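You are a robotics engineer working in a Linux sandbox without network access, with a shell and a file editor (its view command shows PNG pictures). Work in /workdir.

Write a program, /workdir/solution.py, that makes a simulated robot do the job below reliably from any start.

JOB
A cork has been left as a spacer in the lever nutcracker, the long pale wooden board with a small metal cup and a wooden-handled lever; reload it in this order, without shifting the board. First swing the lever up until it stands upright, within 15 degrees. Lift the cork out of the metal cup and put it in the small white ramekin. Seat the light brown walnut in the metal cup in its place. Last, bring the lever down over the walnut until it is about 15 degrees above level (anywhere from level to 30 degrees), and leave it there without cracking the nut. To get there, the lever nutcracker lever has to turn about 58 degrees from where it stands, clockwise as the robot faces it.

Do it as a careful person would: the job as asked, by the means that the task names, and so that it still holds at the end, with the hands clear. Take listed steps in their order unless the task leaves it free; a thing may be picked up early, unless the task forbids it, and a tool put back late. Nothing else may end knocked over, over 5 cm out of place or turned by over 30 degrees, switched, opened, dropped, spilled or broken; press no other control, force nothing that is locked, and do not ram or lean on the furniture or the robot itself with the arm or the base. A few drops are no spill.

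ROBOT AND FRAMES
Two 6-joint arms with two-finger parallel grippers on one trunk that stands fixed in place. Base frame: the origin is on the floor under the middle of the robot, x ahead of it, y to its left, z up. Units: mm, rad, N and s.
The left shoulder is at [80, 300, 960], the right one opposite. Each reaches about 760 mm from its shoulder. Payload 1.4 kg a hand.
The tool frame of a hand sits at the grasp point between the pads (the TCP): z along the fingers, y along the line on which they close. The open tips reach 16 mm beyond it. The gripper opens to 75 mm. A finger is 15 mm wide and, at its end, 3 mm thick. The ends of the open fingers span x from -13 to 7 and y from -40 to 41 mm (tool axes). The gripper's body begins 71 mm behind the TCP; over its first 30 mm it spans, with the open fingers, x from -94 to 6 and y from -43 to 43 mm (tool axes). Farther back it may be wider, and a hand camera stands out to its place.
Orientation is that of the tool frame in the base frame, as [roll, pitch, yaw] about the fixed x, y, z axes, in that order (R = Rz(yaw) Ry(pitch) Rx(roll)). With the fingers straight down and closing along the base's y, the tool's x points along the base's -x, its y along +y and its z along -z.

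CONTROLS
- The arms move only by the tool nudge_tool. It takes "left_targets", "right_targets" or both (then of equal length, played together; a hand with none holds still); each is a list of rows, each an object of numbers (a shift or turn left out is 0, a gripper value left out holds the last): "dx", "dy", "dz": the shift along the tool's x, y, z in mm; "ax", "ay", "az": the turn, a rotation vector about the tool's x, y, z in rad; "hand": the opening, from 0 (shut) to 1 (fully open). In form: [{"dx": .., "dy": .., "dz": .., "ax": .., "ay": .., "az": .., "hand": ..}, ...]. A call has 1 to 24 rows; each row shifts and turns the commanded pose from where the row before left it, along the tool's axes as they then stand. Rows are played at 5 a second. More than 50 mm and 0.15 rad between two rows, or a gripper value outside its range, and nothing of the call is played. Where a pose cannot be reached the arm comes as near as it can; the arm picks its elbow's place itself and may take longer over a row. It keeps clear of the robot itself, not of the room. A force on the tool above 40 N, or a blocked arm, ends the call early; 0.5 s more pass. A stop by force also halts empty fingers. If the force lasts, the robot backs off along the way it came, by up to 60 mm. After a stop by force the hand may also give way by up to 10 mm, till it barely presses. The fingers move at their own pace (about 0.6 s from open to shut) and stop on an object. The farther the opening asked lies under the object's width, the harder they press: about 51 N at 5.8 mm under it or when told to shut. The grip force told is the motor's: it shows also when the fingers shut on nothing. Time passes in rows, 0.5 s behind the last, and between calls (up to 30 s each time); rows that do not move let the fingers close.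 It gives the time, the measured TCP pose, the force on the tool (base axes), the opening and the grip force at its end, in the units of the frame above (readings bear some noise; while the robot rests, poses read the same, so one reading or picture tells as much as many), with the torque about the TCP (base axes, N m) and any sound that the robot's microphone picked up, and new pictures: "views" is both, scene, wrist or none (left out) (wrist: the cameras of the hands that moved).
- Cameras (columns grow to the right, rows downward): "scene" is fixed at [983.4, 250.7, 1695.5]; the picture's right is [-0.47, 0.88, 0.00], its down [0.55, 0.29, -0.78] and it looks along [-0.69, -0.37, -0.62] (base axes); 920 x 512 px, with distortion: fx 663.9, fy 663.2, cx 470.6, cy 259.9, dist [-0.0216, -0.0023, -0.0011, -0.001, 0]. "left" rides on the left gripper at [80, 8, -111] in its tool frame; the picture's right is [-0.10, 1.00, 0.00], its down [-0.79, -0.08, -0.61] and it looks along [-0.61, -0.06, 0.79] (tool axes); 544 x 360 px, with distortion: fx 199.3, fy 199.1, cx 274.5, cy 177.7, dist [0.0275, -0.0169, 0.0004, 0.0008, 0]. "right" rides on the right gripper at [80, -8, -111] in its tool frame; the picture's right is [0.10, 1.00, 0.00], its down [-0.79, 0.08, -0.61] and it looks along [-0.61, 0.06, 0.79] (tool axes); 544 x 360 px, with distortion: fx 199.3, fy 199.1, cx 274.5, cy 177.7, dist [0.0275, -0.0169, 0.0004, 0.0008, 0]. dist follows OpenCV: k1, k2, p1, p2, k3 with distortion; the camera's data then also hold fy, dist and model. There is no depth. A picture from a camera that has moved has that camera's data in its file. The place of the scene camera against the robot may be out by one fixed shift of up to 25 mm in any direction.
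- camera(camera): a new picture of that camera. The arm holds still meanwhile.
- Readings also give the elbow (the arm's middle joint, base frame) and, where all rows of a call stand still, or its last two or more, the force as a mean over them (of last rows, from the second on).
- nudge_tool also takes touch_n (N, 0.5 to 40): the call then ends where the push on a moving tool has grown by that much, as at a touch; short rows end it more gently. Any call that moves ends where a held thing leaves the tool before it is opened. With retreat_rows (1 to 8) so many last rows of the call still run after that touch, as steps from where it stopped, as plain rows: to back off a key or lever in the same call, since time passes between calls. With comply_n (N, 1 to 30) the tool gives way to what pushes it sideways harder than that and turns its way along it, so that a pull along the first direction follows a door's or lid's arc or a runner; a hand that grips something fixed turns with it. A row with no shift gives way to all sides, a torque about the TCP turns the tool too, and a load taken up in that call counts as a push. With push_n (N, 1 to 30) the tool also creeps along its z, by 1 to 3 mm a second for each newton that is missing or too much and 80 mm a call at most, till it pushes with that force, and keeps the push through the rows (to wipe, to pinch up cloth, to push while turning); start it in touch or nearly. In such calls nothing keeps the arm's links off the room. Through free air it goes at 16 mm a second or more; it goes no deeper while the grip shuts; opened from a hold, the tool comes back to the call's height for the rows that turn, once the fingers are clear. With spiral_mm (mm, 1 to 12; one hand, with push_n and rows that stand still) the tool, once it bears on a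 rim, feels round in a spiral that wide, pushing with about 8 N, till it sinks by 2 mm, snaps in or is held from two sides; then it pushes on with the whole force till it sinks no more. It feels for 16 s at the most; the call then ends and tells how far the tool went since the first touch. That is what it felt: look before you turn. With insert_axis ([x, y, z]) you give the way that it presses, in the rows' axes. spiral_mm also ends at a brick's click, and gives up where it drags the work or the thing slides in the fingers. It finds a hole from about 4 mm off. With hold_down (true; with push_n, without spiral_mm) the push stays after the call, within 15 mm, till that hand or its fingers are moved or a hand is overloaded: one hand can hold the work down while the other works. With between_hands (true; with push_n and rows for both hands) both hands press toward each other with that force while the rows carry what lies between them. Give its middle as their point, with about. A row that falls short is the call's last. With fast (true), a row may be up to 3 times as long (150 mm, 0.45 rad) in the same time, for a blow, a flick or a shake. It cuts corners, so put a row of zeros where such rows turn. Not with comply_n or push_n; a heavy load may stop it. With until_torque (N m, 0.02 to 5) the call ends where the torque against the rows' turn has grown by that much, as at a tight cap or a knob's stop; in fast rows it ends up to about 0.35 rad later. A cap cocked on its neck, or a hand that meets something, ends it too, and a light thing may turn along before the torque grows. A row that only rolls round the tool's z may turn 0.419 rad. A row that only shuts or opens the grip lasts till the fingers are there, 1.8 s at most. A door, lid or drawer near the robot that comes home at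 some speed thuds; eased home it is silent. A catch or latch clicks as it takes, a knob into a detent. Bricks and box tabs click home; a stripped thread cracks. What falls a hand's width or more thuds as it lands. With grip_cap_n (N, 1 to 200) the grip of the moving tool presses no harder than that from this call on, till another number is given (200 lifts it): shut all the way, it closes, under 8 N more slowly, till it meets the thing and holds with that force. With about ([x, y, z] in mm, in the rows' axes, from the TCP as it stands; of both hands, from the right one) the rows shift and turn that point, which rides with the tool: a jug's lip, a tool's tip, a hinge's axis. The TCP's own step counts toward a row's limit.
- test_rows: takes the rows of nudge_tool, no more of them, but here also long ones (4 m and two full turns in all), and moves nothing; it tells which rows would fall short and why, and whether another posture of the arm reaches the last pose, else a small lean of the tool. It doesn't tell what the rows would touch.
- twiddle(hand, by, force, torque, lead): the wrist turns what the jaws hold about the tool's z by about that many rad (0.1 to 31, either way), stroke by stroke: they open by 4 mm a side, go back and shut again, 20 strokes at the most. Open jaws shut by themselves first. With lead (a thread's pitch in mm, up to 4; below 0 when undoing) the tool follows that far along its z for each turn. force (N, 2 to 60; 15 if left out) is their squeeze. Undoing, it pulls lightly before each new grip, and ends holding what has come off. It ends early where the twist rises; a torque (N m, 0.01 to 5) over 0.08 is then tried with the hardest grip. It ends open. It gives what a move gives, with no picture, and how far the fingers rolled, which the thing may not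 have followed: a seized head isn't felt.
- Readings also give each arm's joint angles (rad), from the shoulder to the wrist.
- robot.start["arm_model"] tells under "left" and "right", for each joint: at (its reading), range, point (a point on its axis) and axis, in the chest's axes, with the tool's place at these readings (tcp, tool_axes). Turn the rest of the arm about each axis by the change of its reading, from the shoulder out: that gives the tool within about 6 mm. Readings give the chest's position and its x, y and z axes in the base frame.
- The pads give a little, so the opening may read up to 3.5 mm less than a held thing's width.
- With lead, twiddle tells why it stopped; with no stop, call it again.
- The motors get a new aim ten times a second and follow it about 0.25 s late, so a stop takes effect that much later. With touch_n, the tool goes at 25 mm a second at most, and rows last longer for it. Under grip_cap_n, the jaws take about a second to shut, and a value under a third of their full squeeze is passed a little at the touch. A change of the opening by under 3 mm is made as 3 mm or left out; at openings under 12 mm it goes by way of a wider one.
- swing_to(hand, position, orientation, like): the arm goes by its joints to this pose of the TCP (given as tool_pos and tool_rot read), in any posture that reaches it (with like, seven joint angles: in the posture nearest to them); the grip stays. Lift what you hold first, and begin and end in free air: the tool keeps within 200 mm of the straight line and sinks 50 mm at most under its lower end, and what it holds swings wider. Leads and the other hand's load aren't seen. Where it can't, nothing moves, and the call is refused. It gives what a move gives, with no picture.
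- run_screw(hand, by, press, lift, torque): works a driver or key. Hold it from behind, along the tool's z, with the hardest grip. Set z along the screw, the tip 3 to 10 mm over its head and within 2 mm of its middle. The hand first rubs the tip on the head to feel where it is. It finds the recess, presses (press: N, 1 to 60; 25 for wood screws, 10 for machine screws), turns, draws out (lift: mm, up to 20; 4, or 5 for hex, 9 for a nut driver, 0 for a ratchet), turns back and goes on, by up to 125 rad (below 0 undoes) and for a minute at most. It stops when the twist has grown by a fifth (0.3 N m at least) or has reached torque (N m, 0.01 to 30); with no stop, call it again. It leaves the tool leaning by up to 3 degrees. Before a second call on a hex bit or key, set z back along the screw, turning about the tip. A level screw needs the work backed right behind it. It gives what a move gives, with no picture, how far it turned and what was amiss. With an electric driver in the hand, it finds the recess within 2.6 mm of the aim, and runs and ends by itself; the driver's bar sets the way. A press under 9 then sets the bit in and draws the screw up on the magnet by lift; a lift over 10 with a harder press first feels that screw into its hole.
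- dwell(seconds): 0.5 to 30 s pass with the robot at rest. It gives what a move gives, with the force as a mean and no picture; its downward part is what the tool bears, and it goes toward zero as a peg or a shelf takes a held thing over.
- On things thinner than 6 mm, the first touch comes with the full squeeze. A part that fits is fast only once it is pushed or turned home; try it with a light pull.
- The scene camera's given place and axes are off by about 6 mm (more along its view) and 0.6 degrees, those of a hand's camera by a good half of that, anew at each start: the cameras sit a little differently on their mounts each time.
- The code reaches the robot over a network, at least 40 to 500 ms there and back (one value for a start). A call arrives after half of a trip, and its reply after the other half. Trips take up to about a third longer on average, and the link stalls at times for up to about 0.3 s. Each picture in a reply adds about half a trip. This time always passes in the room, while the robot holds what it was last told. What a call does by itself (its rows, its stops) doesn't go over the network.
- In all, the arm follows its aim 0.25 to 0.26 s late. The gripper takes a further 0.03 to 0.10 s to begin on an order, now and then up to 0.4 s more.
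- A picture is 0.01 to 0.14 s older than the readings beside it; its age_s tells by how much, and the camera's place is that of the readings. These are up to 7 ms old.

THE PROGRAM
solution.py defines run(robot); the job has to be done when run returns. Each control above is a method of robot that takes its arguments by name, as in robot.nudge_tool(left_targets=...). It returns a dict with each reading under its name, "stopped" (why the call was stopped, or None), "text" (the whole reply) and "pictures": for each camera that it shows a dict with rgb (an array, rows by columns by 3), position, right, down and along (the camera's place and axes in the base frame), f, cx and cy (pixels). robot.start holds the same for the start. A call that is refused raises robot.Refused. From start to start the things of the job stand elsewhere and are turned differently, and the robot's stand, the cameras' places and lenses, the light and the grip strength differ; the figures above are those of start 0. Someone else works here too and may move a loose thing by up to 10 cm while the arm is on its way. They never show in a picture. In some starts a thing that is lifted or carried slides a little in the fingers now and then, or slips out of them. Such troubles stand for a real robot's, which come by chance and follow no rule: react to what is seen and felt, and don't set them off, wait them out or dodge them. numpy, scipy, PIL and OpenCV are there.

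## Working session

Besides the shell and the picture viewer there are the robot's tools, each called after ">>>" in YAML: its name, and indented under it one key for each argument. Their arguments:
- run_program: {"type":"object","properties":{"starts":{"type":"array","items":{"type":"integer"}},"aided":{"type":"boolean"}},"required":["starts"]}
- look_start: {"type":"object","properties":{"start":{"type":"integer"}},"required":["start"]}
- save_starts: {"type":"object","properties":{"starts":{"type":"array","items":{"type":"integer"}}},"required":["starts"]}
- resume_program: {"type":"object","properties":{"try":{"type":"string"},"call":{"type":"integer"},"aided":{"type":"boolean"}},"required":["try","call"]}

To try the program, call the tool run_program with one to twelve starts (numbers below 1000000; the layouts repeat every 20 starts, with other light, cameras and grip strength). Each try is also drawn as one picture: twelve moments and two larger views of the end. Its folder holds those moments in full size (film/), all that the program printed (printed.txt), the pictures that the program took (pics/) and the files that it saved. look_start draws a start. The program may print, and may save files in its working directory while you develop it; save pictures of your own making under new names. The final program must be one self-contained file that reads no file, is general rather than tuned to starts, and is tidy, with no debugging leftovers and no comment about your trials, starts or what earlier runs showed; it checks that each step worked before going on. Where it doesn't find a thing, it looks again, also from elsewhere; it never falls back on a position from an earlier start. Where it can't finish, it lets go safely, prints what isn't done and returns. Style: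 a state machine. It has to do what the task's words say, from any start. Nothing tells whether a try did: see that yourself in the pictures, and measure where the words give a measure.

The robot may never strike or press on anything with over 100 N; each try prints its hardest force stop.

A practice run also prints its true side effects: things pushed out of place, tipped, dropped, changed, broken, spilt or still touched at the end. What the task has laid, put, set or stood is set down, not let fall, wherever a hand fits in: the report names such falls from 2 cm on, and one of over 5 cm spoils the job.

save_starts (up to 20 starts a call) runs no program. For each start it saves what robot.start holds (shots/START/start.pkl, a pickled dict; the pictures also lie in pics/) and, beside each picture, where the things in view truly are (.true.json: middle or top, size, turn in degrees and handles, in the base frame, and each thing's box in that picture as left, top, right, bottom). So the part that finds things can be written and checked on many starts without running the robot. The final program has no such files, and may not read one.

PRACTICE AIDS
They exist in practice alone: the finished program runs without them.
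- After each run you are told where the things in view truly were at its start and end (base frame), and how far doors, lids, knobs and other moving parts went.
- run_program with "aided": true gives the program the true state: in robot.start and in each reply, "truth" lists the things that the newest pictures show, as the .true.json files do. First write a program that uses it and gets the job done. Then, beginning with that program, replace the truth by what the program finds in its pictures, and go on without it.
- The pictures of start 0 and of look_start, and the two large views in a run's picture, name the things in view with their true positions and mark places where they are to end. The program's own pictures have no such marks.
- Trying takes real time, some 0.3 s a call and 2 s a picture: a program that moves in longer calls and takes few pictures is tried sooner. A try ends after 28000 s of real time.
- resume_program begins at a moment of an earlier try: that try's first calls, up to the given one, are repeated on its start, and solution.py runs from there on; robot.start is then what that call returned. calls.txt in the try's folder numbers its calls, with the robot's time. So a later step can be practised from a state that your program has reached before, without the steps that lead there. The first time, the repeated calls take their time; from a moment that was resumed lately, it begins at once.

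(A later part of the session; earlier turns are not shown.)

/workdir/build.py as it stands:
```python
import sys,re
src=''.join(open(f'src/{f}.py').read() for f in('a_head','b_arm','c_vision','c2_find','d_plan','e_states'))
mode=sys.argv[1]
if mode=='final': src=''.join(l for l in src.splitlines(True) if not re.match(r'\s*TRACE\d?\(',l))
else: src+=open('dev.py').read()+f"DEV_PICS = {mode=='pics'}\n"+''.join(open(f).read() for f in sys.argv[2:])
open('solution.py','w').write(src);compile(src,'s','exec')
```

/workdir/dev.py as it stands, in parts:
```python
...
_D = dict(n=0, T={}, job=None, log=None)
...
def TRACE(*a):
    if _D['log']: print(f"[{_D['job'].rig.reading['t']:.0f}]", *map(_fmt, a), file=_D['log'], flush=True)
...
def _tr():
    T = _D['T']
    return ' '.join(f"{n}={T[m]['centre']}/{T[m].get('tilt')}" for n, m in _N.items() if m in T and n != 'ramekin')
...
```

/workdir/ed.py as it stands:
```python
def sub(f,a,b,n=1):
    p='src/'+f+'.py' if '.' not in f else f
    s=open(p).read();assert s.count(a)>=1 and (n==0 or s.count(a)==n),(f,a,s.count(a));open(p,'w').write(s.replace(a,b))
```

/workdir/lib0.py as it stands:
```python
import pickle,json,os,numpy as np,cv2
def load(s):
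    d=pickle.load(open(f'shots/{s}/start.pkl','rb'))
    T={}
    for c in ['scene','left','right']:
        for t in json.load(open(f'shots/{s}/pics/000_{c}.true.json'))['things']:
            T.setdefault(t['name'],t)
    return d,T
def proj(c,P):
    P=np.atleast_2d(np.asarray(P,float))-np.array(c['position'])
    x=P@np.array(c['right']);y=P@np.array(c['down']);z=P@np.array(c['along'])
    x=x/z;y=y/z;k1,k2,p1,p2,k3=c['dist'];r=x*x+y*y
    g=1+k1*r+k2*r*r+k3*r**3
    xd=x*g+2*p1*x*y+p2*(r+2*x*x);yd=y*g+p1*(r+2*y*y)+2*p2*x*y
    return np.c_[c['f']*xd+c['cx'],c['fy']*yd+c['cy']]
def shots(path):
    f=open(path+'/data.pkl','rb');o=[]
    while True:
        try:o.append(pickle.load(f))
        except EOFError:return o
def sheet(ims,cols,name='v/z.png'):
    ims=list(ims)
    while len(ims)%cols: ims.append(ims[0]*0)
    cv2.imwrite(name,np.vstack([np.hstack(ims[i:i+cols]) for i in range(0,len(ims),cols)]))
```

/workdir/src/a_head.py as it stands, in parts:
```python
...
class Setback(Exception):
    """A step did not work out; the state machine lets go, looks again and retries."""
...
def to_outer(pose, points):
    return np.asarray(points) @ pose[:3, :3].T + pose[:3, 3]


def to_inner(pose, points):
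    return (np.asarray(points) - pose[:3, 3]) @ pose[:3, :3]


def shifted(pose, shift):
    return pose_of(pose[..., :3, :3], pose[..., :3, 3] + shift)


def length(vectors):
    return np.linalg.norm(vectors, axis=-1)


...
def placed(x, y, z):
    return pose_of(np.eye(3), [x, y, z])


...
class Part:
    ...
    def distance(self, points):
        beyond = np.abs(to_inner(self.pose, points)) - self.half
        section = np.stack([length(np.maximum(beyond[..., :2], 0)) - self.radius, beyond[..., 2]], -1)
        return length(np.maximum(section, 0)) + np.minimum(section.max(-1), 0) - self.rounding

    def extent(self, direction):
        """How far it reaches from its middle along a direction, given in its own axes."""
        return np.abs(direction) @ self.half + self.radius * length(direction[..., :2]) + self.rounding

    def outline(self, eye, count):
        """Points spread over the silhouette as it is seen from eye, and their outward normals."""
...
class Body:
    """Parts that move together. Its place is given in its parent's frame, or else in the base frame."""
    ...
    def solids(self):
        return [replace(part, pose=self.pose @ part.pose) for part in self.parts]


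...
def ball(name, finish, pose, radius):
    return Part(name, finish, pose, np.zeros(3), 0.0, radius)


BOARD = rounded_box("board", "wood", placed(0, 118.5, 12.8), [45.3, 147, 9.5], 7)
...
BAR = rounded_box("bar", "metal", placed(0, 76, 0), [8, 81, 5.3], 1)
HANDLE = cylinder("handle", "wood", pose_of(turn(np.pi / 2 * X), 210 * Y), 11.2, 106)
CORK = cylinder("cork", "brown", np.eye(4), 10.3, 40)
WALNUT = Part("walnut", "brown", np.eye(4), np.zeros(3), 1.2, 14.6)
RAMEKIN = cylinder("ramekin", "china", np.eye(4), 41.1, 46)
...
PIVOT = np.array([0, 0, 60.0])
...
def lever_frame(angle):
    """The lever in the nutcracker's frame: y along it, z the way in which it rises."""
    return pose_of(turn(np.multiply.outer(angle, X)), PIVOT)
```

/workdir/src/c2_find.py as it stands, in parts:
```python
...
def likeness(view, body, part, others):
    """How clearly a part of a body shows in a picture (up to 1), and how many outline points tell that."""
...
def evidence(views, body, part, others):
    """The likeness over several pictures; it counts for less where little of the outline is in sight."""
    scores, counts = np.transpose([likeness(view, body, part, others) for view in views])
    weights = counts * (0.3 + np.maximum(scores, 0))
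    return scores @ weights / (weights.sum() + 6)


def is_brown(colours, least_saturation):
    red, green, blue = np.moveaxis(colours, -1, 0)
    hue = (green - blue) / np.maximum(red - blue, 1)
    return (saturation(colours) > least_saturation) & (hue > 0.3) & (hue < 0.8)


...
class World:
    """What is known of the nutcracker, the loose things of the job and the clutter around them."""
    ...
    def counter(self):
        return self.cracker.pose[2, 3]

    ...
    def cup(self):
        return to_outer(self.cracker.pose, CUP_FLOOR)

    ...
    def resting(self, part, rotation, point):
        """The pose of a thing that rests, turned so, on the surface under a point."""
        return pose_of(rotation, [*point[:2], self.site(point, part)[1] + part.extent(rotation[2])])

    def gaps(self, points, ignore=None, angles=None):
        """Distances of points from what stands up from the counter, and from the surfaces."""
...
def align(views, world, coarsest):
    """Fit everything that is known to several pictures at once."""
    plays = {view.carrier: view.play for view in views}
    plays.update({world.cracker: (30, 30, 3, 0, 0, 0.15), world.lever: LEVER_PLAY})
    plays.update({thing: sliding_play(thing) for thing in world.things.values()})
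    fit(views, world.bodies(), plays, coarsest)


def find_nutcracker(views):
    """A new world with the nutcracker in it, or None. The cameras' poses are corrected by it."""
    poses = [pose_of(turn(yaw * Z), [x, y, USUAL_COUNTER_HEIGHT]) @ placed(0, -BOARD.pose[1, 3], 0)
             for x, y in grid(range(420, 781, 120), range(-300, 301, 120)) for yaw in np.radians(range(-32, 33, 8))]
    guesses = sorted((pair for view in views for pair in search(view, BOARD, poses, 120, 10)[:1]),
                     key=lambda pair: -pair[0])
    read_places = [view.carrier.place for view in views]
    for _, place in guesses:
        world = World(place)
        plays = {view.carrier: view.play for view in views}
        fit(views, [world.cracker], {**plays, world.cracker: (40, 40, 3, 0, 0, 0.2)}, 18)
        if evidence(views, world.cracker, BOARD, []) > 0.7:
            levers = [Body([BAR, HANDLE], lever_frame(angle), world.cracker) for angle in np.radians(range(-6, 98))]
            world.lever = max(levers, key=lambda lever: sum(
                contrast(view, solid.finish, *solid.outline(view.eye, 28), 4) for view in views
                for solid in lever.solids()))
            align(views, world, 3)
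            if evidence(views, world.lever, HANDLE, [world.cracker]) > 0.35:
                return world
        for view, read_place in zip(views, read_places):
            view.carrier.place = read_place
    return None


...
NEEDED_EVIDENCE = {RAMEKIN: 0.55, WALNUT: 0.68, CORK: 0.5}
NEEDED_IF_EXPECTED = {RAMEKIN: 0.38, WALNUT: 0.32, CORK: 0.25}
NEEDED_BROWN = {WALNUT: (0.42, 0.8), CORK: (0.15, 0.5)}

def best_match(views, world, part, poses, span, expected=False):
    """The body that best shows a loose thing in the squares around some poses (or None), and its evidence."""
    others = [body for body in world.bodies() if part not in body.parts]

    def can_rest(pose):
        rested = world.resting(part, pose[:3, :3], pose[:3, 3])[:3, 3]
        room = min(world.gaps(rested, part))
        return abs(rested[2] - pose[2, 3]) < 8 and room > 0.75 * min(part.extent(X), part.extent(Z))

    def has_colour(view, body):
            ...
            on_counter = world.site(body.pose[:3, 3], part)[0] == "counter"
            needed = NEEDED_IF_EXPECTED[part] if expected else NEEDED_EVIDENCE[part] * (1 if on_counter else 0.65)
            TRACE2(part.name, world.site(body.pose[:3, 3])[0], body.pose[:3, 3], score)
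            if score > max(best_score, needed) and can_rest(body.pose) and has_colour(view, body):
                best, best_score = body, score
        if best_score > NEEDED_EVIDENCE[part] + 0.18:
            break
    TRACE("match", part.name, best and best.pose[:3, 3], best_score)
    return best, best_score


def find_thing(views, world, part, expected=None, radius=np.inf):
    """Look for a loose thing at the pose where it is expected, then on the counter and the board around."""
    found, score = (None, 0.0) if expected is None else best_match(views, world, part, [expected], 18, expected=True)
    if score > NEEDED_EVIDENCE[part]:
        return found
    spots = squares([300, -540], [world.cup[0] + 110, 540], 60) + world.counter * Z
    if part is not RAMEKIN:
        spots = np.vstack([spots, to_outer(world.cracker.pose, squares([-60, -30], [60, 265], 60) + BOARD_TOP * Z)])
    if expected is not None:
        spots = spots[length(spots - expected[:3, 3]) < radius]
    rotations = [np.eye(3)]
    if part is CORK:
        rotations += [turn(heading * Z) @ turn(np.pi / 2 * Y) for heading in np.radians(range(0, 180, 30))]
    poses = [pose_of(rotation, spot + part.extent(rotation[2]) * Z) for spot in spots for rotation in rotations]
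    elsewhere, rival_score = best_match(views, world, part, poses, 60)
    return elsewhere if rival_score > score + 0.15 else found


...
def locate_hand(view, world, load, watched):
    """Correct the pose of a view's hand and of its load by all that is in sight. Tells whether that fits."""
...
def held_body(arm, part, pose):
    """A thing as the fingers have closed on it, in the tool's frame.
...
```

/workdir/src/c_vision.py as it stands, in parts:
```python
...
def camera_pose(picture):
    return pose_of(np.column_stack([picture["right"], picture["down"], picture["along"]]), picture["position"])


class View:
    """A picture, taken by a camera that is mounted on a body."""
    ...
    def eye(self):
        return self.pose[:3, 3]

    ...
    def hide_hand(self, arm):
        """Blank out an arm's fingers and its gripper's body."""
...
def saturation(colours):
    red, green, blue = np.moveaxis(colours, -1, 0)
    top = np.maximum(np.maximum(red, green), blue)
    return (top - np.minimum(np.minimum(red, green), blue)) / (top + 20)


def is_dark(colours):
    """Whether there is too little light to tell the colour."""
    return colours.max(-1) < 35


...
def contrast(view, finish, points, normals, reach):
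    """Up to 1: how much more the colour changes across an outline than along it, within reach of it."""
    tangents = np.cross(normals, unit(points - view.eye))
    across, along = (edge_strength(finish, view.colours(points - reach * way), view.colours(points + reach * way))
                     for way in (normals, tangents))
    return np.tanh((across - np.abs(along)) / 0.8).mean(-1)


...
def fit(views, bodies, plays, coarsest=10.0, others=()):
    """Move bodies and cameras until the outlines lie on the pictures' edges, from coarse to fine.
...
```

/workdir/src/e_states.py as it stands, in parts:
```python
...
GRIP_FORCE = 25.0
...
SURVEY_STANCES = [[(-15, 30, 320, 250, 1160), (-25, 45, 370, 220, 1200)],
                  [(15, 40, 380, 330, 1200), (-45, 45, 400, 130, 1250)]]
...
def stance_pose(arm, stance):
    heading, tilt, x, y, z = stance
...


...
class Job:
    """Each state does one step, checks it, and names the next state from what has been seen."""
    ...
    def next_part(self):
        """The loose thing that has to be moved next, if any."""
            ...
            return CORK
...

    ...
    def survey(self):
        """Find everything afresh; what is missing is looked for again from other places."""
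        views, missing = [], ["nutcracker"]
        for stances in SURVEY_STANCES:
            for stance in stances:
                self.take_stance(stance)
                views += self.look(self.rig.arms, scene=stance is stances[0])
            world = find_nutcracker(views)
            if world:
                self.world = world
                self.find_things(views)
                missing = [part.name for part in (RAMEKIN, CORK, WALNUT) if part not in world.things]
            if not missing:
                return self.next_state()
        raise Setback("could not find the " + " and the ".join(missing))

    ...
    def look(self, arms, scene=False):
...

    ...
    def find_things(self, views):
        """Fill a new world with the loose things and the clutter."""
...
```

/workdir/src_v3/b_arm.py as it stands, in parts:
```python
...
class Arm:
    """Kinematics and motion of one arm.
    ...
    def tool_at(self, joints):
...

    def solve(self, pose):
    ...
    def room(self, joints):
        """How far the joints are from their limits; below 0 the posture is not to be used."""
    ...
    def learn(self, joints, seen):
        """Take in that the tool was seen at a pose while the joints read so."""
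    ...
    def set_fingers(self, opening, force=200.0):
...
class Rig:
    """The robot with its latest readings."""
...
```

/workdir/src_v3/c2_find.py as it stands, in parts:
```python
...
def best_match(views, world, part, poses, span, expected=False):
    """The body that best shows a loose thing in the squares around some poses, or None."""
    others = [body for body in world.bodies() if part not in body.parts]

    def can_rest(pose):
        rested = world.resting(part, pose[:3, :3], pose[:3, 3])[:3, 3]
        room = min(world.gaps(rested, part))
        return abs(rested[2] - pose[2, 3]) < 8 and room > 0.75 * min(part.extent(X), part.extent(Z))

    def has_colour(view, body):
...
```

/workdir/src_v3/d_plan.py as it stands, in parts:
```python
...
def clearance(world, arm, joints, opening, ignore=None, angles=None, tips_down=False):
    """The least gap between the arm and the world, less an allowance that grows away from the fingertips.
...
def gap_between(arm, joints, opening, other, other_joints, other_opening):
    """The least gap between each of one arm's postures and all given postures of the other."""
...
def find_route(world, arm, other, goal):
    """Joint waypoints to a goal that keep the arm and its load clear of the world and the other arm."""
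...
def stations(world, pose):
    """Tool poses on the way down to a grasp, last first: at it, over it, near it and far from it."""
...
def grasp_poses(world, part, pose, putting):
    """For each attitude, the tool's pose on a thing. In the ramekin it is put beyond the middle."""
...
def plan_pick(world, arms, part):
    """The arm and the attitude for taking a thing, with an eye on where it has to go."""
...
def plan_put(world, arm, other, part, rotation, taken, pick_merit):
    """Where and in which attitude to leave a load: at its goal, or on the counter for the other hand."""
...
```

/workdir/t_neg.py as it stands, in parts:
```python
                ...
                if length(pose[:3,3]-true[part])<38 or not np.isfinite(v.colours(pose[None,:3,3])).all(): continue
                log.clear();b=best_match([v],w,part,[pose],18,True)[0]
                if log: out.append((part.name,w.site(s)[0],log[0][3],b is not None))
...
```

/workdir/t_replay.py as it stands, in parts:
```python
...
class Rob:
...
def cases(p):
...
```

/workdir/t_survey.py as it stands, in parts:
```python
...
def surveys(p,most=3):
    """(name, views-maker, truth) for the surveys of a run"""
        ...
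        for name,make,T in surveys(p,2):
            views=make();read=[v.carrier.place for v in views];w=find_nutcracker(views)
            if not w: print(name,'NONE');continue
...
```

```bash
cd /workdir && export OMP_NUM_THREADS=1 OPENBLAS_NUM_THREADS=1 && cat > t_col.py <<'E'
from t_replay import *
warnings.simplefilter('ignore');np.set_printoptions(precision=2)
C=sum([pickle.load(open(f'v/cand{i}.pkl','rb')) for i in(0,1)],[])
def stats(c):
    c=c[np.isfinite(c[:,0])&~is_dark(c)]
    if len(c)<20: return None
    r,g,b=c.T;return np.median(saturation(c)),np.median((g-b)/np.maximum(r-b,1)),np.median(r),is_brown(c,.42).mean(),is_brown(c,.25).mean()
for hand in(True,False):
    A=np.array([s for o in C if o[1] and o[2]=='counter' for h,(l,n),c in o[5] if h==hand and l>.5 and (s:=stats(c))])
    print('hand' if hand else 'scene',len(A));print(np.percentile(A,[0,2,10,50,90,100],0))
print('true evidence',np.percentile([o[4] for o in C if o[1] and o[2]=='counter'],[0,2,10,50]),np.percentile([o[4] for o in C if o[1] and o[2]!='counter'],[0,2,10,50]))
for o in sorted([o for o in C if o[1]],key=lambda o:o[4])[:5]: print(o[0],o[2],o[4])
for o in sorted([o for o in C if not o[1]],key=lambda o:-o[4])[:45]:
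    A=np.array([s for h,(l,n),c in o[5] if l>.3 and (s:=stats(c))])
    print(f'{o[0]:16s}{o[2]:8s}',o[3].round(),'%.2f'%o[4],np.median(A,0),A[:,3:].max(0))
E
python t_col.py
```

```text
hand 124
[[   0.16    0.22   52.43    0.12    0.21]
 [   0.41    0.49   77.99    0.48    0.78]
 [   0.52    0.51   91.95    0.89    1.00]
 [   0.58    0.53  142.42    0.99    1.00]
 [   0.62    0.58  193.96    1.00    1.00]
 [   0.65    0.71  228.82    1.00    1.00]]
scene 36
[[   0.28    0.51   75.52    0.17    0.22]
 [   0.30    0.51   92.56    0.19    0.27]
 [   0.42    0.52  116.13    0.49    0.97]
 [   0.54    0.61  195.97    0.95    1.00]
 [   0.61    0.72  240.63    1.00    1.00]
 [   0.62    0.94  253.41    1.00    1.00]]
true evidence [ 0.72  0.82  0.88  0.96] [ 0.69  0.71  0.78  0.86]
013_start9#1 cup 0.6942534091033697
015_start101#1 counter 0.722539278378757
013_start6#1 cup 0.7678202011789895
012_start6#1 cup 0.8169317327944795
014_start35#0 counter 0.8314213030532625
015_start104#1  counter  [-134.00 -196.00   14.00] 0.89 [   0.59    0.53  123.85    1.00    1.00] [ 1.00  1.00]
013_start4#1    board    [ 29.00  52.00  15.00] 0.84 [   0.40    0.52  175.22    0.14    0.93] [ 0.92  1.00]
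015_start109#1  board    [ 29.00 -15.00  14.00] 0.83 [   0.30    0.50  210.61    0.11    0.76] [ 0.14  0.96]
013_start10#1   board    [ 30.00  47.00  15.00] 0.82 [   0.43    0.58  202.94    0.58    0.93] [ 0.93  1.00]
013_start9#0    board    [ 27.00 -16.00  14.00] 0.82 [   0.31    0.49  240.12    0.01    0.88] [ 0.03  0.90]
014_start34#0   board    [ 30.00 -14.00  14.00] 0.81 [   0.31    0.54  222.55    0.10    0.90] [ 0.11  0.99]
010_start2#0    board    [ 28.00 -15.00  14.00] 0.80 [   0.31    0.52  162.23    0.09    0.88] [ 0.12  0.93]
015_start106#0  board    [-32.00 -14.00  14.00] 0.80 [   0.53    0.45  119.26    0.90    1.00] [ 0.93  1.00]
012_start11#0   board    [-34.00 -13.00  15.00] 0.80 [   0.51    0.45  129.98    0.84    1.00] [ 0.97  1.00]
012_start3#0    board    [-34.00 -13.00  15.00] 0.78 [   0.55    0.47  163.13    0.97    1.00] [ 1.00  1.00]
012_start17#1   board    [ 31.00  51.00  15.00] 0.78 [   0.31    0.53  208.66    0.00    0.64] [ 0.88  0.90]
015_start100#0  board    [ 28.00 -14.00  15.00] 0.78 [   0.41    0.56  183.21    0.44    0.95] [ 0.74  0.97]
011_start0#1    board    [-32.00 -13.00  14.00] 0.77 [   0.50    0.50  177.27    0.91    1.00] [ 0.96  1.00]
012_start8#0    board    [-31.00 -13.00  14.00] 0.75 [   0.46    0.48  149.75    0.69    1.00] [ 0.96  1.00]
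013_start8#1    board    [-31.00 -13.00  14.00] 0.75 [   0.47    0.49  161.74    0.77    1.00] [ 0.96  1.00]
013_start12#0   board    [-32.00 -13.00  14.00] 0.75 [   0.49    0.50  188.56    0.78    1.00] [ 0.92  1.00]
011_start13#1   board    [ 29.00 -15.00  15.00] 0.75 [   0.39    0.54  189.33    0.12    0.92] [ 1.00  1.00]
012_start6#1    board    [ 30.00  39.00  14.00] 0.75 [   0.45    0.53  166.66    0.70    0.93] [ 0.99  1.00]
013_start8#0    board    [-31.00 -13.00  14.00] 0.74 [   0.46    0.50  160.37    0.70    1.00] [ 0.96  1.00]
013_start12#1   board    [-32.00 -14.00  14.00] 0.74 [   0.50    0.50  203.67    0.84    1.00] [ 0.94  1.00]
012_start1#1    board    [ 33.00  11.00  15.00] 0.73 [  0.44   0.46  77.28   0.46   0.82] [ 0.83  0.92]
014_start38#1   board    [ 29.00  54.00  15.00] 0.73 [   0.48    0.54  169.49    0.90    0.97] [ 1.00  1.00]
011_start13#0   board    [ 30.00 -14.00  14.00] 0.73 [   0.43    0.55  199.47    0.56    0.98] [ 1.00  1.00]
012_start17#1   board    [ 30.00   4.00  15.00] 0.73 [   0.57    0.52  183.32    0.92    1.00] [ 0.92  1.00]
012_start6#1    board    [-33.00 -13.00  15.00] 0.73 [   0.50    0.54  187.23    0.96    1.00] [ 1.00  1.00]
012_start8#1    board    [-31.00 -13.00  14.00] 0.73 [   0.47    0.49  155.41    0.81    1.00] [ 0.97  1.00]
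014_start28#0   board    [-33.00 -13.00  14.00] 0.73 [   0.52    0.48  173.03    0.95    1.00] [ 1.00  1.00]
011_start0#0    board    [-35.00  -4.00  15.00] 0.72 [   0.53    0.50  169.90    1.00    1.00] [ 1.00  1.00]
014_start34#1   counter  [  74.00  488.00   14.00] 0.72 [   0.23    0.62  172.86    0.00    0.43] [ 0.00  0.68]
014_start38#1   board    [-32.00 -14.00  14.00] 0.71 [   0.50    0.59  203.06    0.97    1.00] [ 1.00  1.00]
015_start103#0  board    [-32.00 -14.00  14.00] 0.71 [   0.53    0.45  148.82    0.94    1.00] [ 0.95  1.00]
012_start3#1    board    [ 31.00 -13.00  14.00] 0.70 [   0.46    0.52  171.59    0.68    1.00] [ 0.96  1.00]
012_start6#0    board    [-33.00 -14.00  15.00] 0.70 [   0.51    0.54  200.23    0.95    1.00] [ 1.00  1.00]
013_start10#1   board    [-32.00 -14.00  15.00] 0.70 [   0.55    0.48  147.70    0.94    1.00] [ 1.00  1.00]
013_start4#0    board    [ 30.00  54.00  15.00] 0.70 [   0.39    0.52  186.46    0.00    0.92] [ 0.11  0.93]
015_start106#1  board    [ 29.00 -15.00  14.00] 0.70 [   0.36    0.49  156.82    0.10    0.86] [ 0.21  1.00]
014_start28#1   board    [ 29.00 -15.00  14.00] 0.70 [   0.22    0.36  132.38    0.00    0.33] [ 0.25  0.96]
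013_start6#0    board    [-33.00 -14.00  15.00] 0.70 [   0.52    0.55  198.55    0.96    1.00] [ 1.00  1.00]
015_start102#1  counter  [-143.00  100.00   15.00] 0.70 [   0.40    0.71  223.72    0.35    0.79] [ 0.35  0.79]
011_start13#1   counter  [-14.00 432.00  15.00] 0.70 [   0.24    0.66  203.30    0.00    0.49] [ 0.00  0.49]
011_start17#1   counter  [ 118.00 -177.00   14.00] 0.69 [   0.37    0.48  236.94    0.40    0.89] [ 0.92  0.94]
014_start36#1   board    [ 26.00  59.00  15.00] 0.69 [   0.31    0.47  166.59    0.30    0.43] [ 0.81  0.93]
015_start109#0  board    [ 28.00 -16.00  14.00] 0.69 [   0.26    0.55  222.81    0.07    0.75] [ 0.28  1.00]
015_start102#1  board    [ 31.00 -15.00  14.00] 0.68 [   0.33    0.59  204.15    0.25    0.74] [ 0.36  0.94]
015_start102#0  board    [-33.00 -14.00  15.00] 0.68 [   0.53    0.49  159.74    0.94    1.00] [ 0.97  1.00]
```

```bash
cd /workdir && export OMP_NUM_THREADS=1 OPENBLAS_NUM_THREADS=1 && python - <<'E'
from ed import sub
sub('c2_find','''    """The body that best shows a loose thing in the squares around some poses (or None), and its evidence."""''','''    """The body that best shows a loose thing in the squares around some poses, or None."""''')
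sub('c2_find','''    return best, best_score
''','''    return best
''')
sub('c2_find','''    found, score = (None, 0.0) if expected is None else best_match(views, world, part, [expected], 18, expected=True)
    if score > NEEDED_EVIDENCE[part]:
        return found
''','''    found = expected is not None and best_match(views, world, part, [expected], 18, expected=True)
    if found:
        return found
''')
sub('c2_find','''    elsewhere, rival_score = best_match(views, world, part, poses, 60)
    return elsewhere if rival_score > score + 0.15 else found
''','''    return best_match(views, world, part, poses, 60)
''')
sub('t_neg.py','True)[0]','True)')
sub('c2_find','NEEDED_BROWN = {WALNUT: (0.42, 0.8), CORK: (0.15, 0.5)}','''# The least saturation of a thing's brown, and the least share of it that is so.
NEEDED_BROWN = {WALNUT: (0.3, 0.72), CORK: (0.15, 0.5)}
# How far behind the cup the free counter ends.
FREE_DEPTH = 105.0''')
sub('c2_find','''    return (saturation(colours) > least_saturation) & (hue > 0.3) & (hue < 0.8)''','''    return (saturation(colours) > least_saturation) & (saturation(colours) < 0.74) & (hue > 0.3) & (hue < 0.85)''')
sub('c2_find','''        room = min(world.gaps(rested, part))
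''','''        room = min(*world.gaps(rested, part), world.cup[0] + FREE_DEPTH + 2 * part.extent(X) - 20 - rested[0])
''') if 0 else None
sub('c2_find','''        rested = world.resting(part, pose[:3, :3], pose[:3, 3])[:3, 3]
''','''        rested = world.resting(part, pose[:3, :3], pose[:3, 3])[:3, 3]
        if part is not RAMEKIN and rested[0] > world.cup[0] + FREE_DEPTH:
            return False
''')
sub('c2_find','[world.cup[0] + 110, 540]','[world.cup[0] + FREE_DEPTH, 540]')
sub('c2_find','''def find_nutcracker(views):
    """A new world with the nutcracker in it, or None. The cameras' poses are corrected by it."""
''','''def fit_board(views, place):
    """A world with the board near a place, or None, and those views whose poses it has corrected."""
    world = World(place)
    read_places = [view.carrier.place for view in views]
    plays = {view.carrier: view.play for view in views}
    fit(views, [world.cracker], {**plays, world.cracker: (40, 40, 3, 0, 0, 0.2)}, 18)
    fitting = [view for view in views
               if not isinstance(view, HandView) or evidence([view], world.cracker, BOARD, []) > 0.6]
    if fitting == views:
        return world, views
    for view, read_place in zip(views, read_places):
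        view.carrier.place = read_place
    return fit_board(fitting, place) if len(fitting) > len(views) / 2 else (None, [])


def find_nutcracker(views):
    """A new world with the nutcracker in it, or None, and the views that show it."""
''')
sub('c2_find','''    read_places = [view.carrier.place for view in views]
    for _, place in guesses:
        world = World(place)
        plays = {view.carrier: view.play for view in views}
        fit(views, [world.cracker], {**plays, world.cracker: (40, 40, 3, 0, 0, 0.2)}, 18)
        if evidence(views, world.cracker, BOARD, []) > 0.7:
            levers = [Body([BAR, HANDLE], lever_frame(angle), world.cracker) for angle in np.radians(range(-6, 98))]
            world.lever = max(levers, key=lambda lever: sum(
                contrast(view, solid.finish, *solid.outline(view.eye, 28), 4) for view in views
                for solid in lever.solids()))
            align(views, world, 3)
            if evidence(views, world.lever, HANDLE, [world.cracker]) > 0.35:
                return world
        for view, read_place in zip(views, read_places):
            view.carrier.place = read_place
    return None
''','''    for _, place in guesses:
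        world, fitting = fit_board(views, place)
        if world:
            levers = [Body([BAR, HANDLE], lever_frame(angle), world.cracker) for angle in np.radians(range(-6, 98))]
            world.lever = max(levers, key=lambda lever: sum(
                contrast(view, solid.finish, *solid.outline(view.eye, 28), 4) for view in fitting
                for solid in lever.solids()))
            align(fitting, world, 3)
            if evidence(fitting, world.lever, HANDLE, [world.cracker]) > 0.35:
                return world, fitting
    return None, []
''')
sub('e_states','''            world = find_nutcracker(views)
            if world:
                self.world = world
                self.find_things(views)
''','''            world, fitting = find_nutcracker(views)
            if world:
                self.world = world
                self.find_things(fitting)
''')
sub('t_survey.py','w=find_nutcracker(views)','w,_=find_nutcracker(views)')
E
python build.py pics; cat > t_route.py <<'E'
from t_replay import *
import time
p='runs/014_start28'
J=[];f=open(p+'/joints.pkl','rb')
while 1:
    try:J.append(pickle.load(f))
    except EOFError:break
for name,make in cases(p):
    if 't250' in name: break
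g,arm,w,v=make();locate_hand(v,w,None,WALNUT);arm.learn(v.joints,v.carrier.pose)
w.clutter=[ball('c','',placed(525.7,-479.2,927.2),30)]
a,choice,merit=plan_pick(w,g.arms,WALNUT);pose=w.things.pop(WALNUT).pose
at,over,near,far=stations(w,grasp_poses(w,WALNUT,pose,False)[choice])
class A2(Arm):
    joints=property(lambda s:s.j)
arm.j=arm.solve(at);arm.__class__=A2;arm.load=held_body(arm,WALNUT,pose);arm.j=arm.solve(shifted(near,6*Z))
pose,c2=plan_put(w,arm,g.left,WALNUT,np.eye(3),choice,merit);goal=arm.solve(stations(w,grasp_poses(w,WALNUT,pose,True)[c2])[3])
js=np.linspace(arm.j,goal,12);print(js[[0,-1]],arm.tool_at(js)[:,:3,3]);print(clearance(w,arm,js,30),np.minimum(*w.gaps((arm.tool_at(js)@arm.load.place)[:,:3,3]))-22)
t=time.time()
try: print(arm.tool_at(find_route(w,arm,g.left,goal))[:,:3,3])
finally: print(time.time()-t)
E
python t_route.py; ./lg 28 | grep -E "o05|walnut=|spot" | cut -c1-250 | sed -n '1p;8,30p'
```

```text
[[-0.2  0.6  1.2  0.9  0.6 -0.9]
 [ 0.4  0.4  1.4  0.9 -0.2 -1.2]] [[ 552.4 -323.7  964.7]
 [ 551.3 -310.1  963.7]
 [ 549.7 -297.1  963.6]
 [ 547.7 -284.6  964.5]
 [ 545.1 -272.5  966.5]
 [ 542.2 -260.7  969.5]
 [ 538.8 -249.3  973.5]
 [ 535.0 -238.2  978.6]
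 [ 530.9 -227.2  984.6]
 [ 526.3 -216.4  991.6]
 [ 521.2 -205.7  999.5]
 [ 515.6 -195.0 1008.4]]
[ 38.5  19.4   6.6  -1.5 -14.5 -30.9 -36.8 -19.5  -1.1   5.9  16.2  30.0] [ 29.3  27.9  23.9  14.7   3.0  -8.3 -18.9 -18.7 -14.2  -7.0   4.5  18.3]
5.3922412395477295
[40]   o05 ERR pivot [ 1.9 -2.  -2.5] lever -0.34 cork [-0.2 -2.9 -2.6] ramekin [ 1.3 -3.3 -2.2] walnut [ 0.5 -2.9 -2.1] yaw 0.38 clutter [ 521.8 -478.8  927.5]r30 [-1.2 -0.7  1.  -1.7  2.   0.4] [ 0.  -2.3  1.6 -2.3  0.7 -1.5]
[267] gripped right [-0.4  0.3 -1.4] pinch [ 574.5 -296.4  920.8] w 28.50 [-3.8, -0.2, 0.3] cork=[555.0, 147.0, 934.0]/0 walnut=[576.0, -286.0, 924.0]/24
[271] spot [ 541.7 -310.   922.5] 13.80 13.79
[310] down right [ 4.4 -0.1  5.2] pinch [ 546.2 -310.1  927.6] w 28.50 [-0.9, -0.3, 4.4] cork=[555.0, 147.0, 934.0]/0 walnut=[559.0, -302.0, 924.0]/29
[313] released right [ 2.2 -0.2 -0.8] pinch [ 543.9 -310.2  921.5] w 49.30 [-3.0, 0.0, 4.8] cork=[555.0, 147.0, 934.0]/0 walnut=[557.0, -302.0, 924.0]/22
[383] at right [-0.2  0.1  0.6] pinch [ 558.4 -306.1  923.5] w 52.50 [0.9, 0.2, 1.5] cork=[555.0, 147.0, 934.0]/0 walnut=[557.0, -302.0, 924.0]/22
[387] gripped right [-0.3 -0.3 -0.9] pinch [ 558.3 -306.6  922. ] w 30.10 [0.8, -0.1, 2.0] cork=[555.0, 147.0, 934.0]/0 walnut=[556.0, -300.0, 924.0]/22
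[391] spot [ 525.1 -330.   922.2] 15.09 15.15
[427] down right [0.6 0.3 4.3] pinch [ 525.8 -329.7  929.7] w 30.10 [4.5, -0.8, 8.2] cork=[555.0, 147.0, 934.0]/0 walnut=[527.0, -327.0, 924.0]/40
[430] released right [ 0.2  0.5 -2.1] pinch [ 525.3 -329.5  923.3] w 49.00 [2.9, -1.5, 5.8] cork=[555.0, 147.0, 934.0]/0 walnut=[528.0, -326.0, 923.0]/43
[489] at right [0.  0.  0.5] pinch [ 532.2 -329.5  923.1] w 52.20 [4.0, -0.4, 3.6] cork=[555.0, 147.0, 934.0]/0 walnut=[528.0, -326.0, 923.0]/43
[493] gripped right [0.2 0.2 0.4] pinch [ 532.4 -329.2  923. ] w 29.80 [4.3, -0.2, 2.5] cork=[555.0, 147.0, 934.0]/0 walnut=[528.0, -325.0, 924.0]/43
[497] spot [ 525.5 -330.   922.3] 15.25 15.27
[523] down right [0.7 0.3 0.7] pinch [ 526.2 -329.7  923.8] w 29.80 [1.1, -0.7, 0.8] cork=[555.0, 147.0, 934.0]/0 walnut=[522.0, -326.0, 925.0]/39
[526] released right [ 0.9  0.5 -1.1] pinch [ 526.5 -329.5  922.1] w 49.90 [4.5, -0.1, 2.6] cork=[555.0, 147.0, 934.0]/0 walnut=[523.0, -326.0, 923.0]/43
[584] at right [ 0.8 -0.1  0.6] pinch [ 527.7 -330.7  923.5] w 52.80 [3.1, -0.2, 1.3] cork=[555.0, 147.0, 934.0]/0 walnut=[523.0, -326.0, 923.0]/43
[588] gripped right [-1.   0.6  0.5] pinch [ 525.9 -330.   923.4] w 29.80 [-0.5, 0.8, -0.8] cork=[555.0, 147.0, 934.0]/0 walnut=[523.0, -325.0, 924.0]/43
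[592] spot [ 505.5 -330.   922.5] 15.49 15.48
[619] down right [-0.1  0.3 -2.1] pinch [ 505.4 -329.7  921.8] w 29.80 [2.1, -1.0, 3.3] cork=[555.0, 147.0, 934.0]/0 walnut=[501.0, -325.0, 924.0]/43
[621] released right [ 0.2 -1.4 -1.5] pinch [ 505.7 -331.4  922.3] w 49.90 [-1.1, -0.8, 1.5] cork=[555.0, 147.0, 934.0]/0 walnut=[496.0, -326.0, 924.0]/22
[676] at right [ 0.5 -0.4 -0. ] pinch [ 498.6 -330.8  923.6] w 52.80 [4.1, -0.5, 0.7] cork=[555.0, 147.0, 934.0]/0 walnut=[496.0, -326.0, 924.0]/22
[680] gripped right [-0.5 -0.3 -0.2] pinch [ 497.7 -330.7  923.4] w 30.10 [2.3, -1.0, 0.1] cork=[555.0, 147.0, 934.0]/0 walnut=[496.0, -327.0, 924.0]/22
[721] down right [3.1 1.1 3.3] pinch [ 567.7 -193.6  952.5] w 29.80 [2.8, 0.2, 3.8] cork=[555.0, 147.0, 934.0]/0 walnut=[561.0, -193.0, 957.0]/39
[724] released right [7.4 2.5 3.6] pinch [ 572.1 -192.1  952.9] w 39.70 [3.0, 0.3, 2.3] cork=[555.0, 147.0, 934.0]/0 walnut=[564.0, -191.0, 949.0]/42Traceback (most recent call last):
  File "/workdir/t_route.py", line 20, in <module>
    try: print(arm.tool_at(find_route(w,arm,g.left,goal))[:,:3,3])
                           ~~~~~~~~~~^^^^^^^^^^^^^^^^^^^
  File "/workdir/solution.py", line 975, in find_route
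    raise Setback(f"there is no clear way for the {arm.side} arm")
solution.Setback: there is no clear way for the right arm
```

```bash
cd /workdir && export OMP_NUM_THREADS=1 OPENBLAS_NUM_THREADS=1 && python - <<'E'
from ed import sub
sub('d_plan','''    nearest = arm.tool_at(ends)[:, 0, 3].min() - 15 if arm.load else 250
''','''    # A load stays over the counter.
    nearest = min(*arm.tool_at(ends)[:, 0, 3] - 15, world.cup[0] - 130) if arm.load else 250
''')
sub('e_states','[(15, 40, 380, 330, 1200), (-45, 45, 400, 130, 1250)]','[(-30, 36, 340, 370, 1160), (5, 38, 340, 150, 1170)]')
E
python build.py pics; python t_route.py | tail -5; python - <<'E'
from t_replay import *
from lib0 import load
rb=Rob();rb.start=load(0)[0];g=Rig(rb)
for st in sum(SURVEY_STANCES,[]):
    j=g.left.solve(stance_pose(g.left,st));o=[]
    for arm in g.arms:
        pic=rb.start['pictures'][arm.side];m=np.linalg.inv(arm.read_pose)@camera_pose(pic)
        v=View(pic,Body([],stance_pose(arm,st)),m)
        class F: opening=75;pose=v.carrier.place
        v.hide_hand(F)
        for x,y in((510,-200),(510,-40),(560,-270),(560,0),(660,-200)):
            w=World(placed(x,y,910));o.append(likeness(v,w.cracker,BOARD,[])[1])
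    print(st,j,round(g.left.room(j),2), gap_between(g.left,j,75,g.right,g.right.solve(stance_pose(g.right,st)),75),o)
E
cat > t_surv2.py <<'E'
from t_survey import *
import time
for p in sys.argv[1:]:
    for name,make,T in surveys(p,2):
        t=time.time();views=make();w,good=find_nutcracker(views)
        if not w: print(name,'NONE');continue
        off=to_outer(w.cracker.pose,PIVOT)-T['lever nutcracker lever']['pivot'];o=[]
        if length(T['bottle cork']['centre']-w.cup)<40: w.things[CORK]=Body([CORK],w.resting(CORK,np.eye(3),w.cup))
        for part in(RAMEKIN,WALNUT):
            b=find_thing(good,w,part)
            if b: w.things[part]=b
            o.append(b.pose[:3,3]-T[part.name]['centre']-off if b else np.full(3,99.))
        bad=len(good)<5 or np.abs(o).max()>5
        if bad: print(f'{name:16s}',len(good),off,*o,'%.1f'%(time.time()-t))
E
(python t_surv2.py runs/01[0-3]_* > v/s0.txt & python t_surv2.py runs/01[45]_* > v/s1.txt; wait); cat v/s0.txt v/s1.txt
```

```text
[ 38.5  19.4   6.6  -1.5 -14.5 -30.9 -36.8 -19.5  -1.1   5.9  16.2  30.0] [ 29.3  27.9  23.9  14.7   3.0  -8.3 -18.9 -18.7 -14.2  -7.0   4.5  18.3]
[[ 444.0 -291.4 1003.5]
 [ 478.6 -224.2  996.6]
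 [ 515.6 -195.0 1008.4]]
2.8160033226013184
(-15, 30, 320, 250, 1160) [-0.2 -0.1  1.2  1.5 -0.0  0.1] -0.03 [ 361.8] [110, 111, 110, 111, 93, 111, 108, 113, 108, 100]
(-25, 45, 370, 220, 1200) [-0.2 -0.1  1.1  1.3 -0.2  0.2] 0.15 [ 314.4] [112, 81, 110, 93, 110, 83, 112, 87, 107, 112]
(-30, 36, 340, 370, 1160) [ 0.4  0.0  1.1  1.6 -0.5  0.8] -0.14 [ 529.6] [111, 111, 111, 110, 92, 108, 105, 109, 105, 101]
(5, 38, 340, 150, 1170) [-0.6  0.1  1.0  1.5  0.4 -0.6] -0.03 [ 135.9] [110, 110, 110, 110, 110, 112, 111, 111, 110, 114]
010_start2#0     5 [-3.2 -3.5  2.1] [ 5.7 -1.7 -0.3] [-3.1  0.4  0.3] 10.4
011_start7#0     4 [-3.4 -4.7  1.3] [ 2.4 -0.1 -0.1] [-1.0 -2.0  0.8] 10.4
012_start1#0     5 [ 3.1  1.6 -2.6] [-9.1  1.2 -0.7] [-3.8 -1.5  1.1] 9.6
012_start6#0     4 [-0.3 -2.1 -0.7] [-4.2 -1.1 -0.3] [-2.5 -1.4  1.1] 6.0
012_start6#1     4 [-0.4  1.3  0.1] [-4.2 -1.4 -0.1] [-3.4 -1.7 -0.5] 9.3
012_start8#0     4 [-1.1 -2.6 -2.0] [-1.0 -2.1  0.7] [ 1.5 -0.1 -0.1] 7.5
013_start6#0     4 [-1.1 -1.9 -0.7] [-3.5 -1.2 -0.3] [-2.1 -1.0  1.0] 6.8
013_start8#0     4 [-1.3 -0.7 -2.3] [-0.7 -2.1  0.7] [ 1.3 -0.1 -0.2] 11.1
013_start9#1     4 [ 1.4 -1.9 -2.5] [ 3.4 -1.2  0.1] [-1.0 -2.0  0.5] 9.1
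014_start28#0    4 [-2.2 -3.7 -1.6] [ 1.0 -1.1  0.1] [-1.8 -0.9  0.6] 10.9
014_start35#0    4 [ 3.6 -2.0 -2.4] [-0.0 -1.9  0.2] [-0.6  2.3  0.1] 10.2
014_start39#0    4 [-1.1 -1.0 -2.4] [ 6.8 -1.1  1.3] [ 0.2  1.5 -0.2] 6.5
014_start39#1    4 [ 2.4  2.2 -2.8] [ 2.9 -2.0  1.0] [ 1.2  0.7 -1.0] 6.3
015_start101#1   4 [ 1.0 -4.0 -0.1] [-1.6 -2.0 -0.1] [-3.2  0.4  0.7] 12.0
015_start102#1   4 [ 2.5  1.0  2.9] [ 4.0 -3.5  0.3] [-1.6 -0.8  0.2] 8.1
015_start103#1   5 [ 1.1  2.7 -1.5] [-10.2  -2.4  -0.0] [ 2.2 -8.5  0.6] 10.5
015_start104#1   5 [11.4 -2.9  1.7] [-16.4  -0.2  -0.8] [-102.3   10.0    0.6] 9.8
015_start106#0   4 [ 2.7  1.9 -1.8] [-6.8 -0.2 -0.2] [-1.8 -2.1  0.5] 10.5
015_start106#1   3 [-1.4 -3.1 -0.1] [-7.6 -0.8 -0.4] [-1.9 -2.3  0.9] 11.2
015_start109#1   5 [ 2.8  4.2 -1.7] [-5.5 -3.2  0.1] [-0.5 -2.9  0.2] 14.2
```

```bash
cd /workdir && export OMP_NUM_THREADS=1 OPENBLAS_NUM_THREADS=1 && python - <<'E'
from ed import sub
sub('e_states','[(-30, 36, 340, 370, 1160), (5, 38, 340, 150, 1170)]','[(-30, 44, 340, 370, 1160), (5, 40, 340, 150, 1165)]')
E
cat > x_trouble.py <<'E'

# practice only: mimic a slip (open and shut the fingers) and a moved thing (shift the belief)
import os as _os
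_rng = np.random.default_rng(int.from_bytes(_os.urandom(4), 'big')); _done = set()
def _once(key):
    if key in _done: return False
    _done.add(key); return True
def _misbelieve(job, part):
    w = job.world; b = w.things[part]
    for _ in range(200):
        a = _rng.uniform(0, 6.28); s = _rng.uniform(35, 100) * np.array([np.cos(a), np.sin(a), 0]); p = b.pose[:3, 3] + s
        if w.gaps(p, part)[0] > part.extent(X) + 15 and BOARD.distance(to_inner(w.cracker.pose, p)) > part.extent(X) + 25 and w.cup[0] - 170 < p[0] < w.cup[0] + 30:
            b.place = shifted(b.place, s); TRACE('TROUBLE belief', part.name, s); return
def _drop(job):
    arm = job.carry.arm; TRACE('TROUBLE drop', job.carry.part.name, arm.pose[:3, 3])
    arm.set_fingers(arm.opening + 12); arm.set_fingers(0, GRIP_FORCE)
    job.rig.look([arm], True); TRACE('  now', arm.opening, _tr())
    raise Setback('slipped')
_pick, _put, _obs = Job.pick, Job.put, Job.observe
_when = {CORK: _rng.integers(3), WALNUT: _rng.integers(3)}
def _t_pick(s):
    if s.next_part() is WALNUT and _once('mw'): _misbelieve(s, WALNUT)
    return _pick(s)
def _t_put(s):
    if _when[s.carry.part] == 0 and _once(s.carry.part): _drop(s)
    if s.carry.part is CORK and CORK in _done and _once('mr'): _misbelieve(s, RAMEKIN)
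    return _put(s)
def _t_obs(s, arm, watched=None):
    if s.carry and _when[s.carry.part] == 2 and _once(s.carry.part): _drop(s)
    return _obs(s, arm, watched)
_swing = Arm.swing
def _t_swing(s, route, pace):
    job = _D['job']
    if s.load and _when[job.carry.part] == 1 and _once(job.carry.part):
        _swing(s, [s.joints + (route[0] - s.joints) * (1 if len(route) > 1 else _rng.uniform(.3, .7))], pace); _drop(job)
    _swing(s, route, pace)
Job.pick, Job.put, Job.observe, Arm.swing = _t_pick, _t_put, _t_obs, _t_swing
E
python build.py pics x_trouble.py
```

```text
(no output)
```

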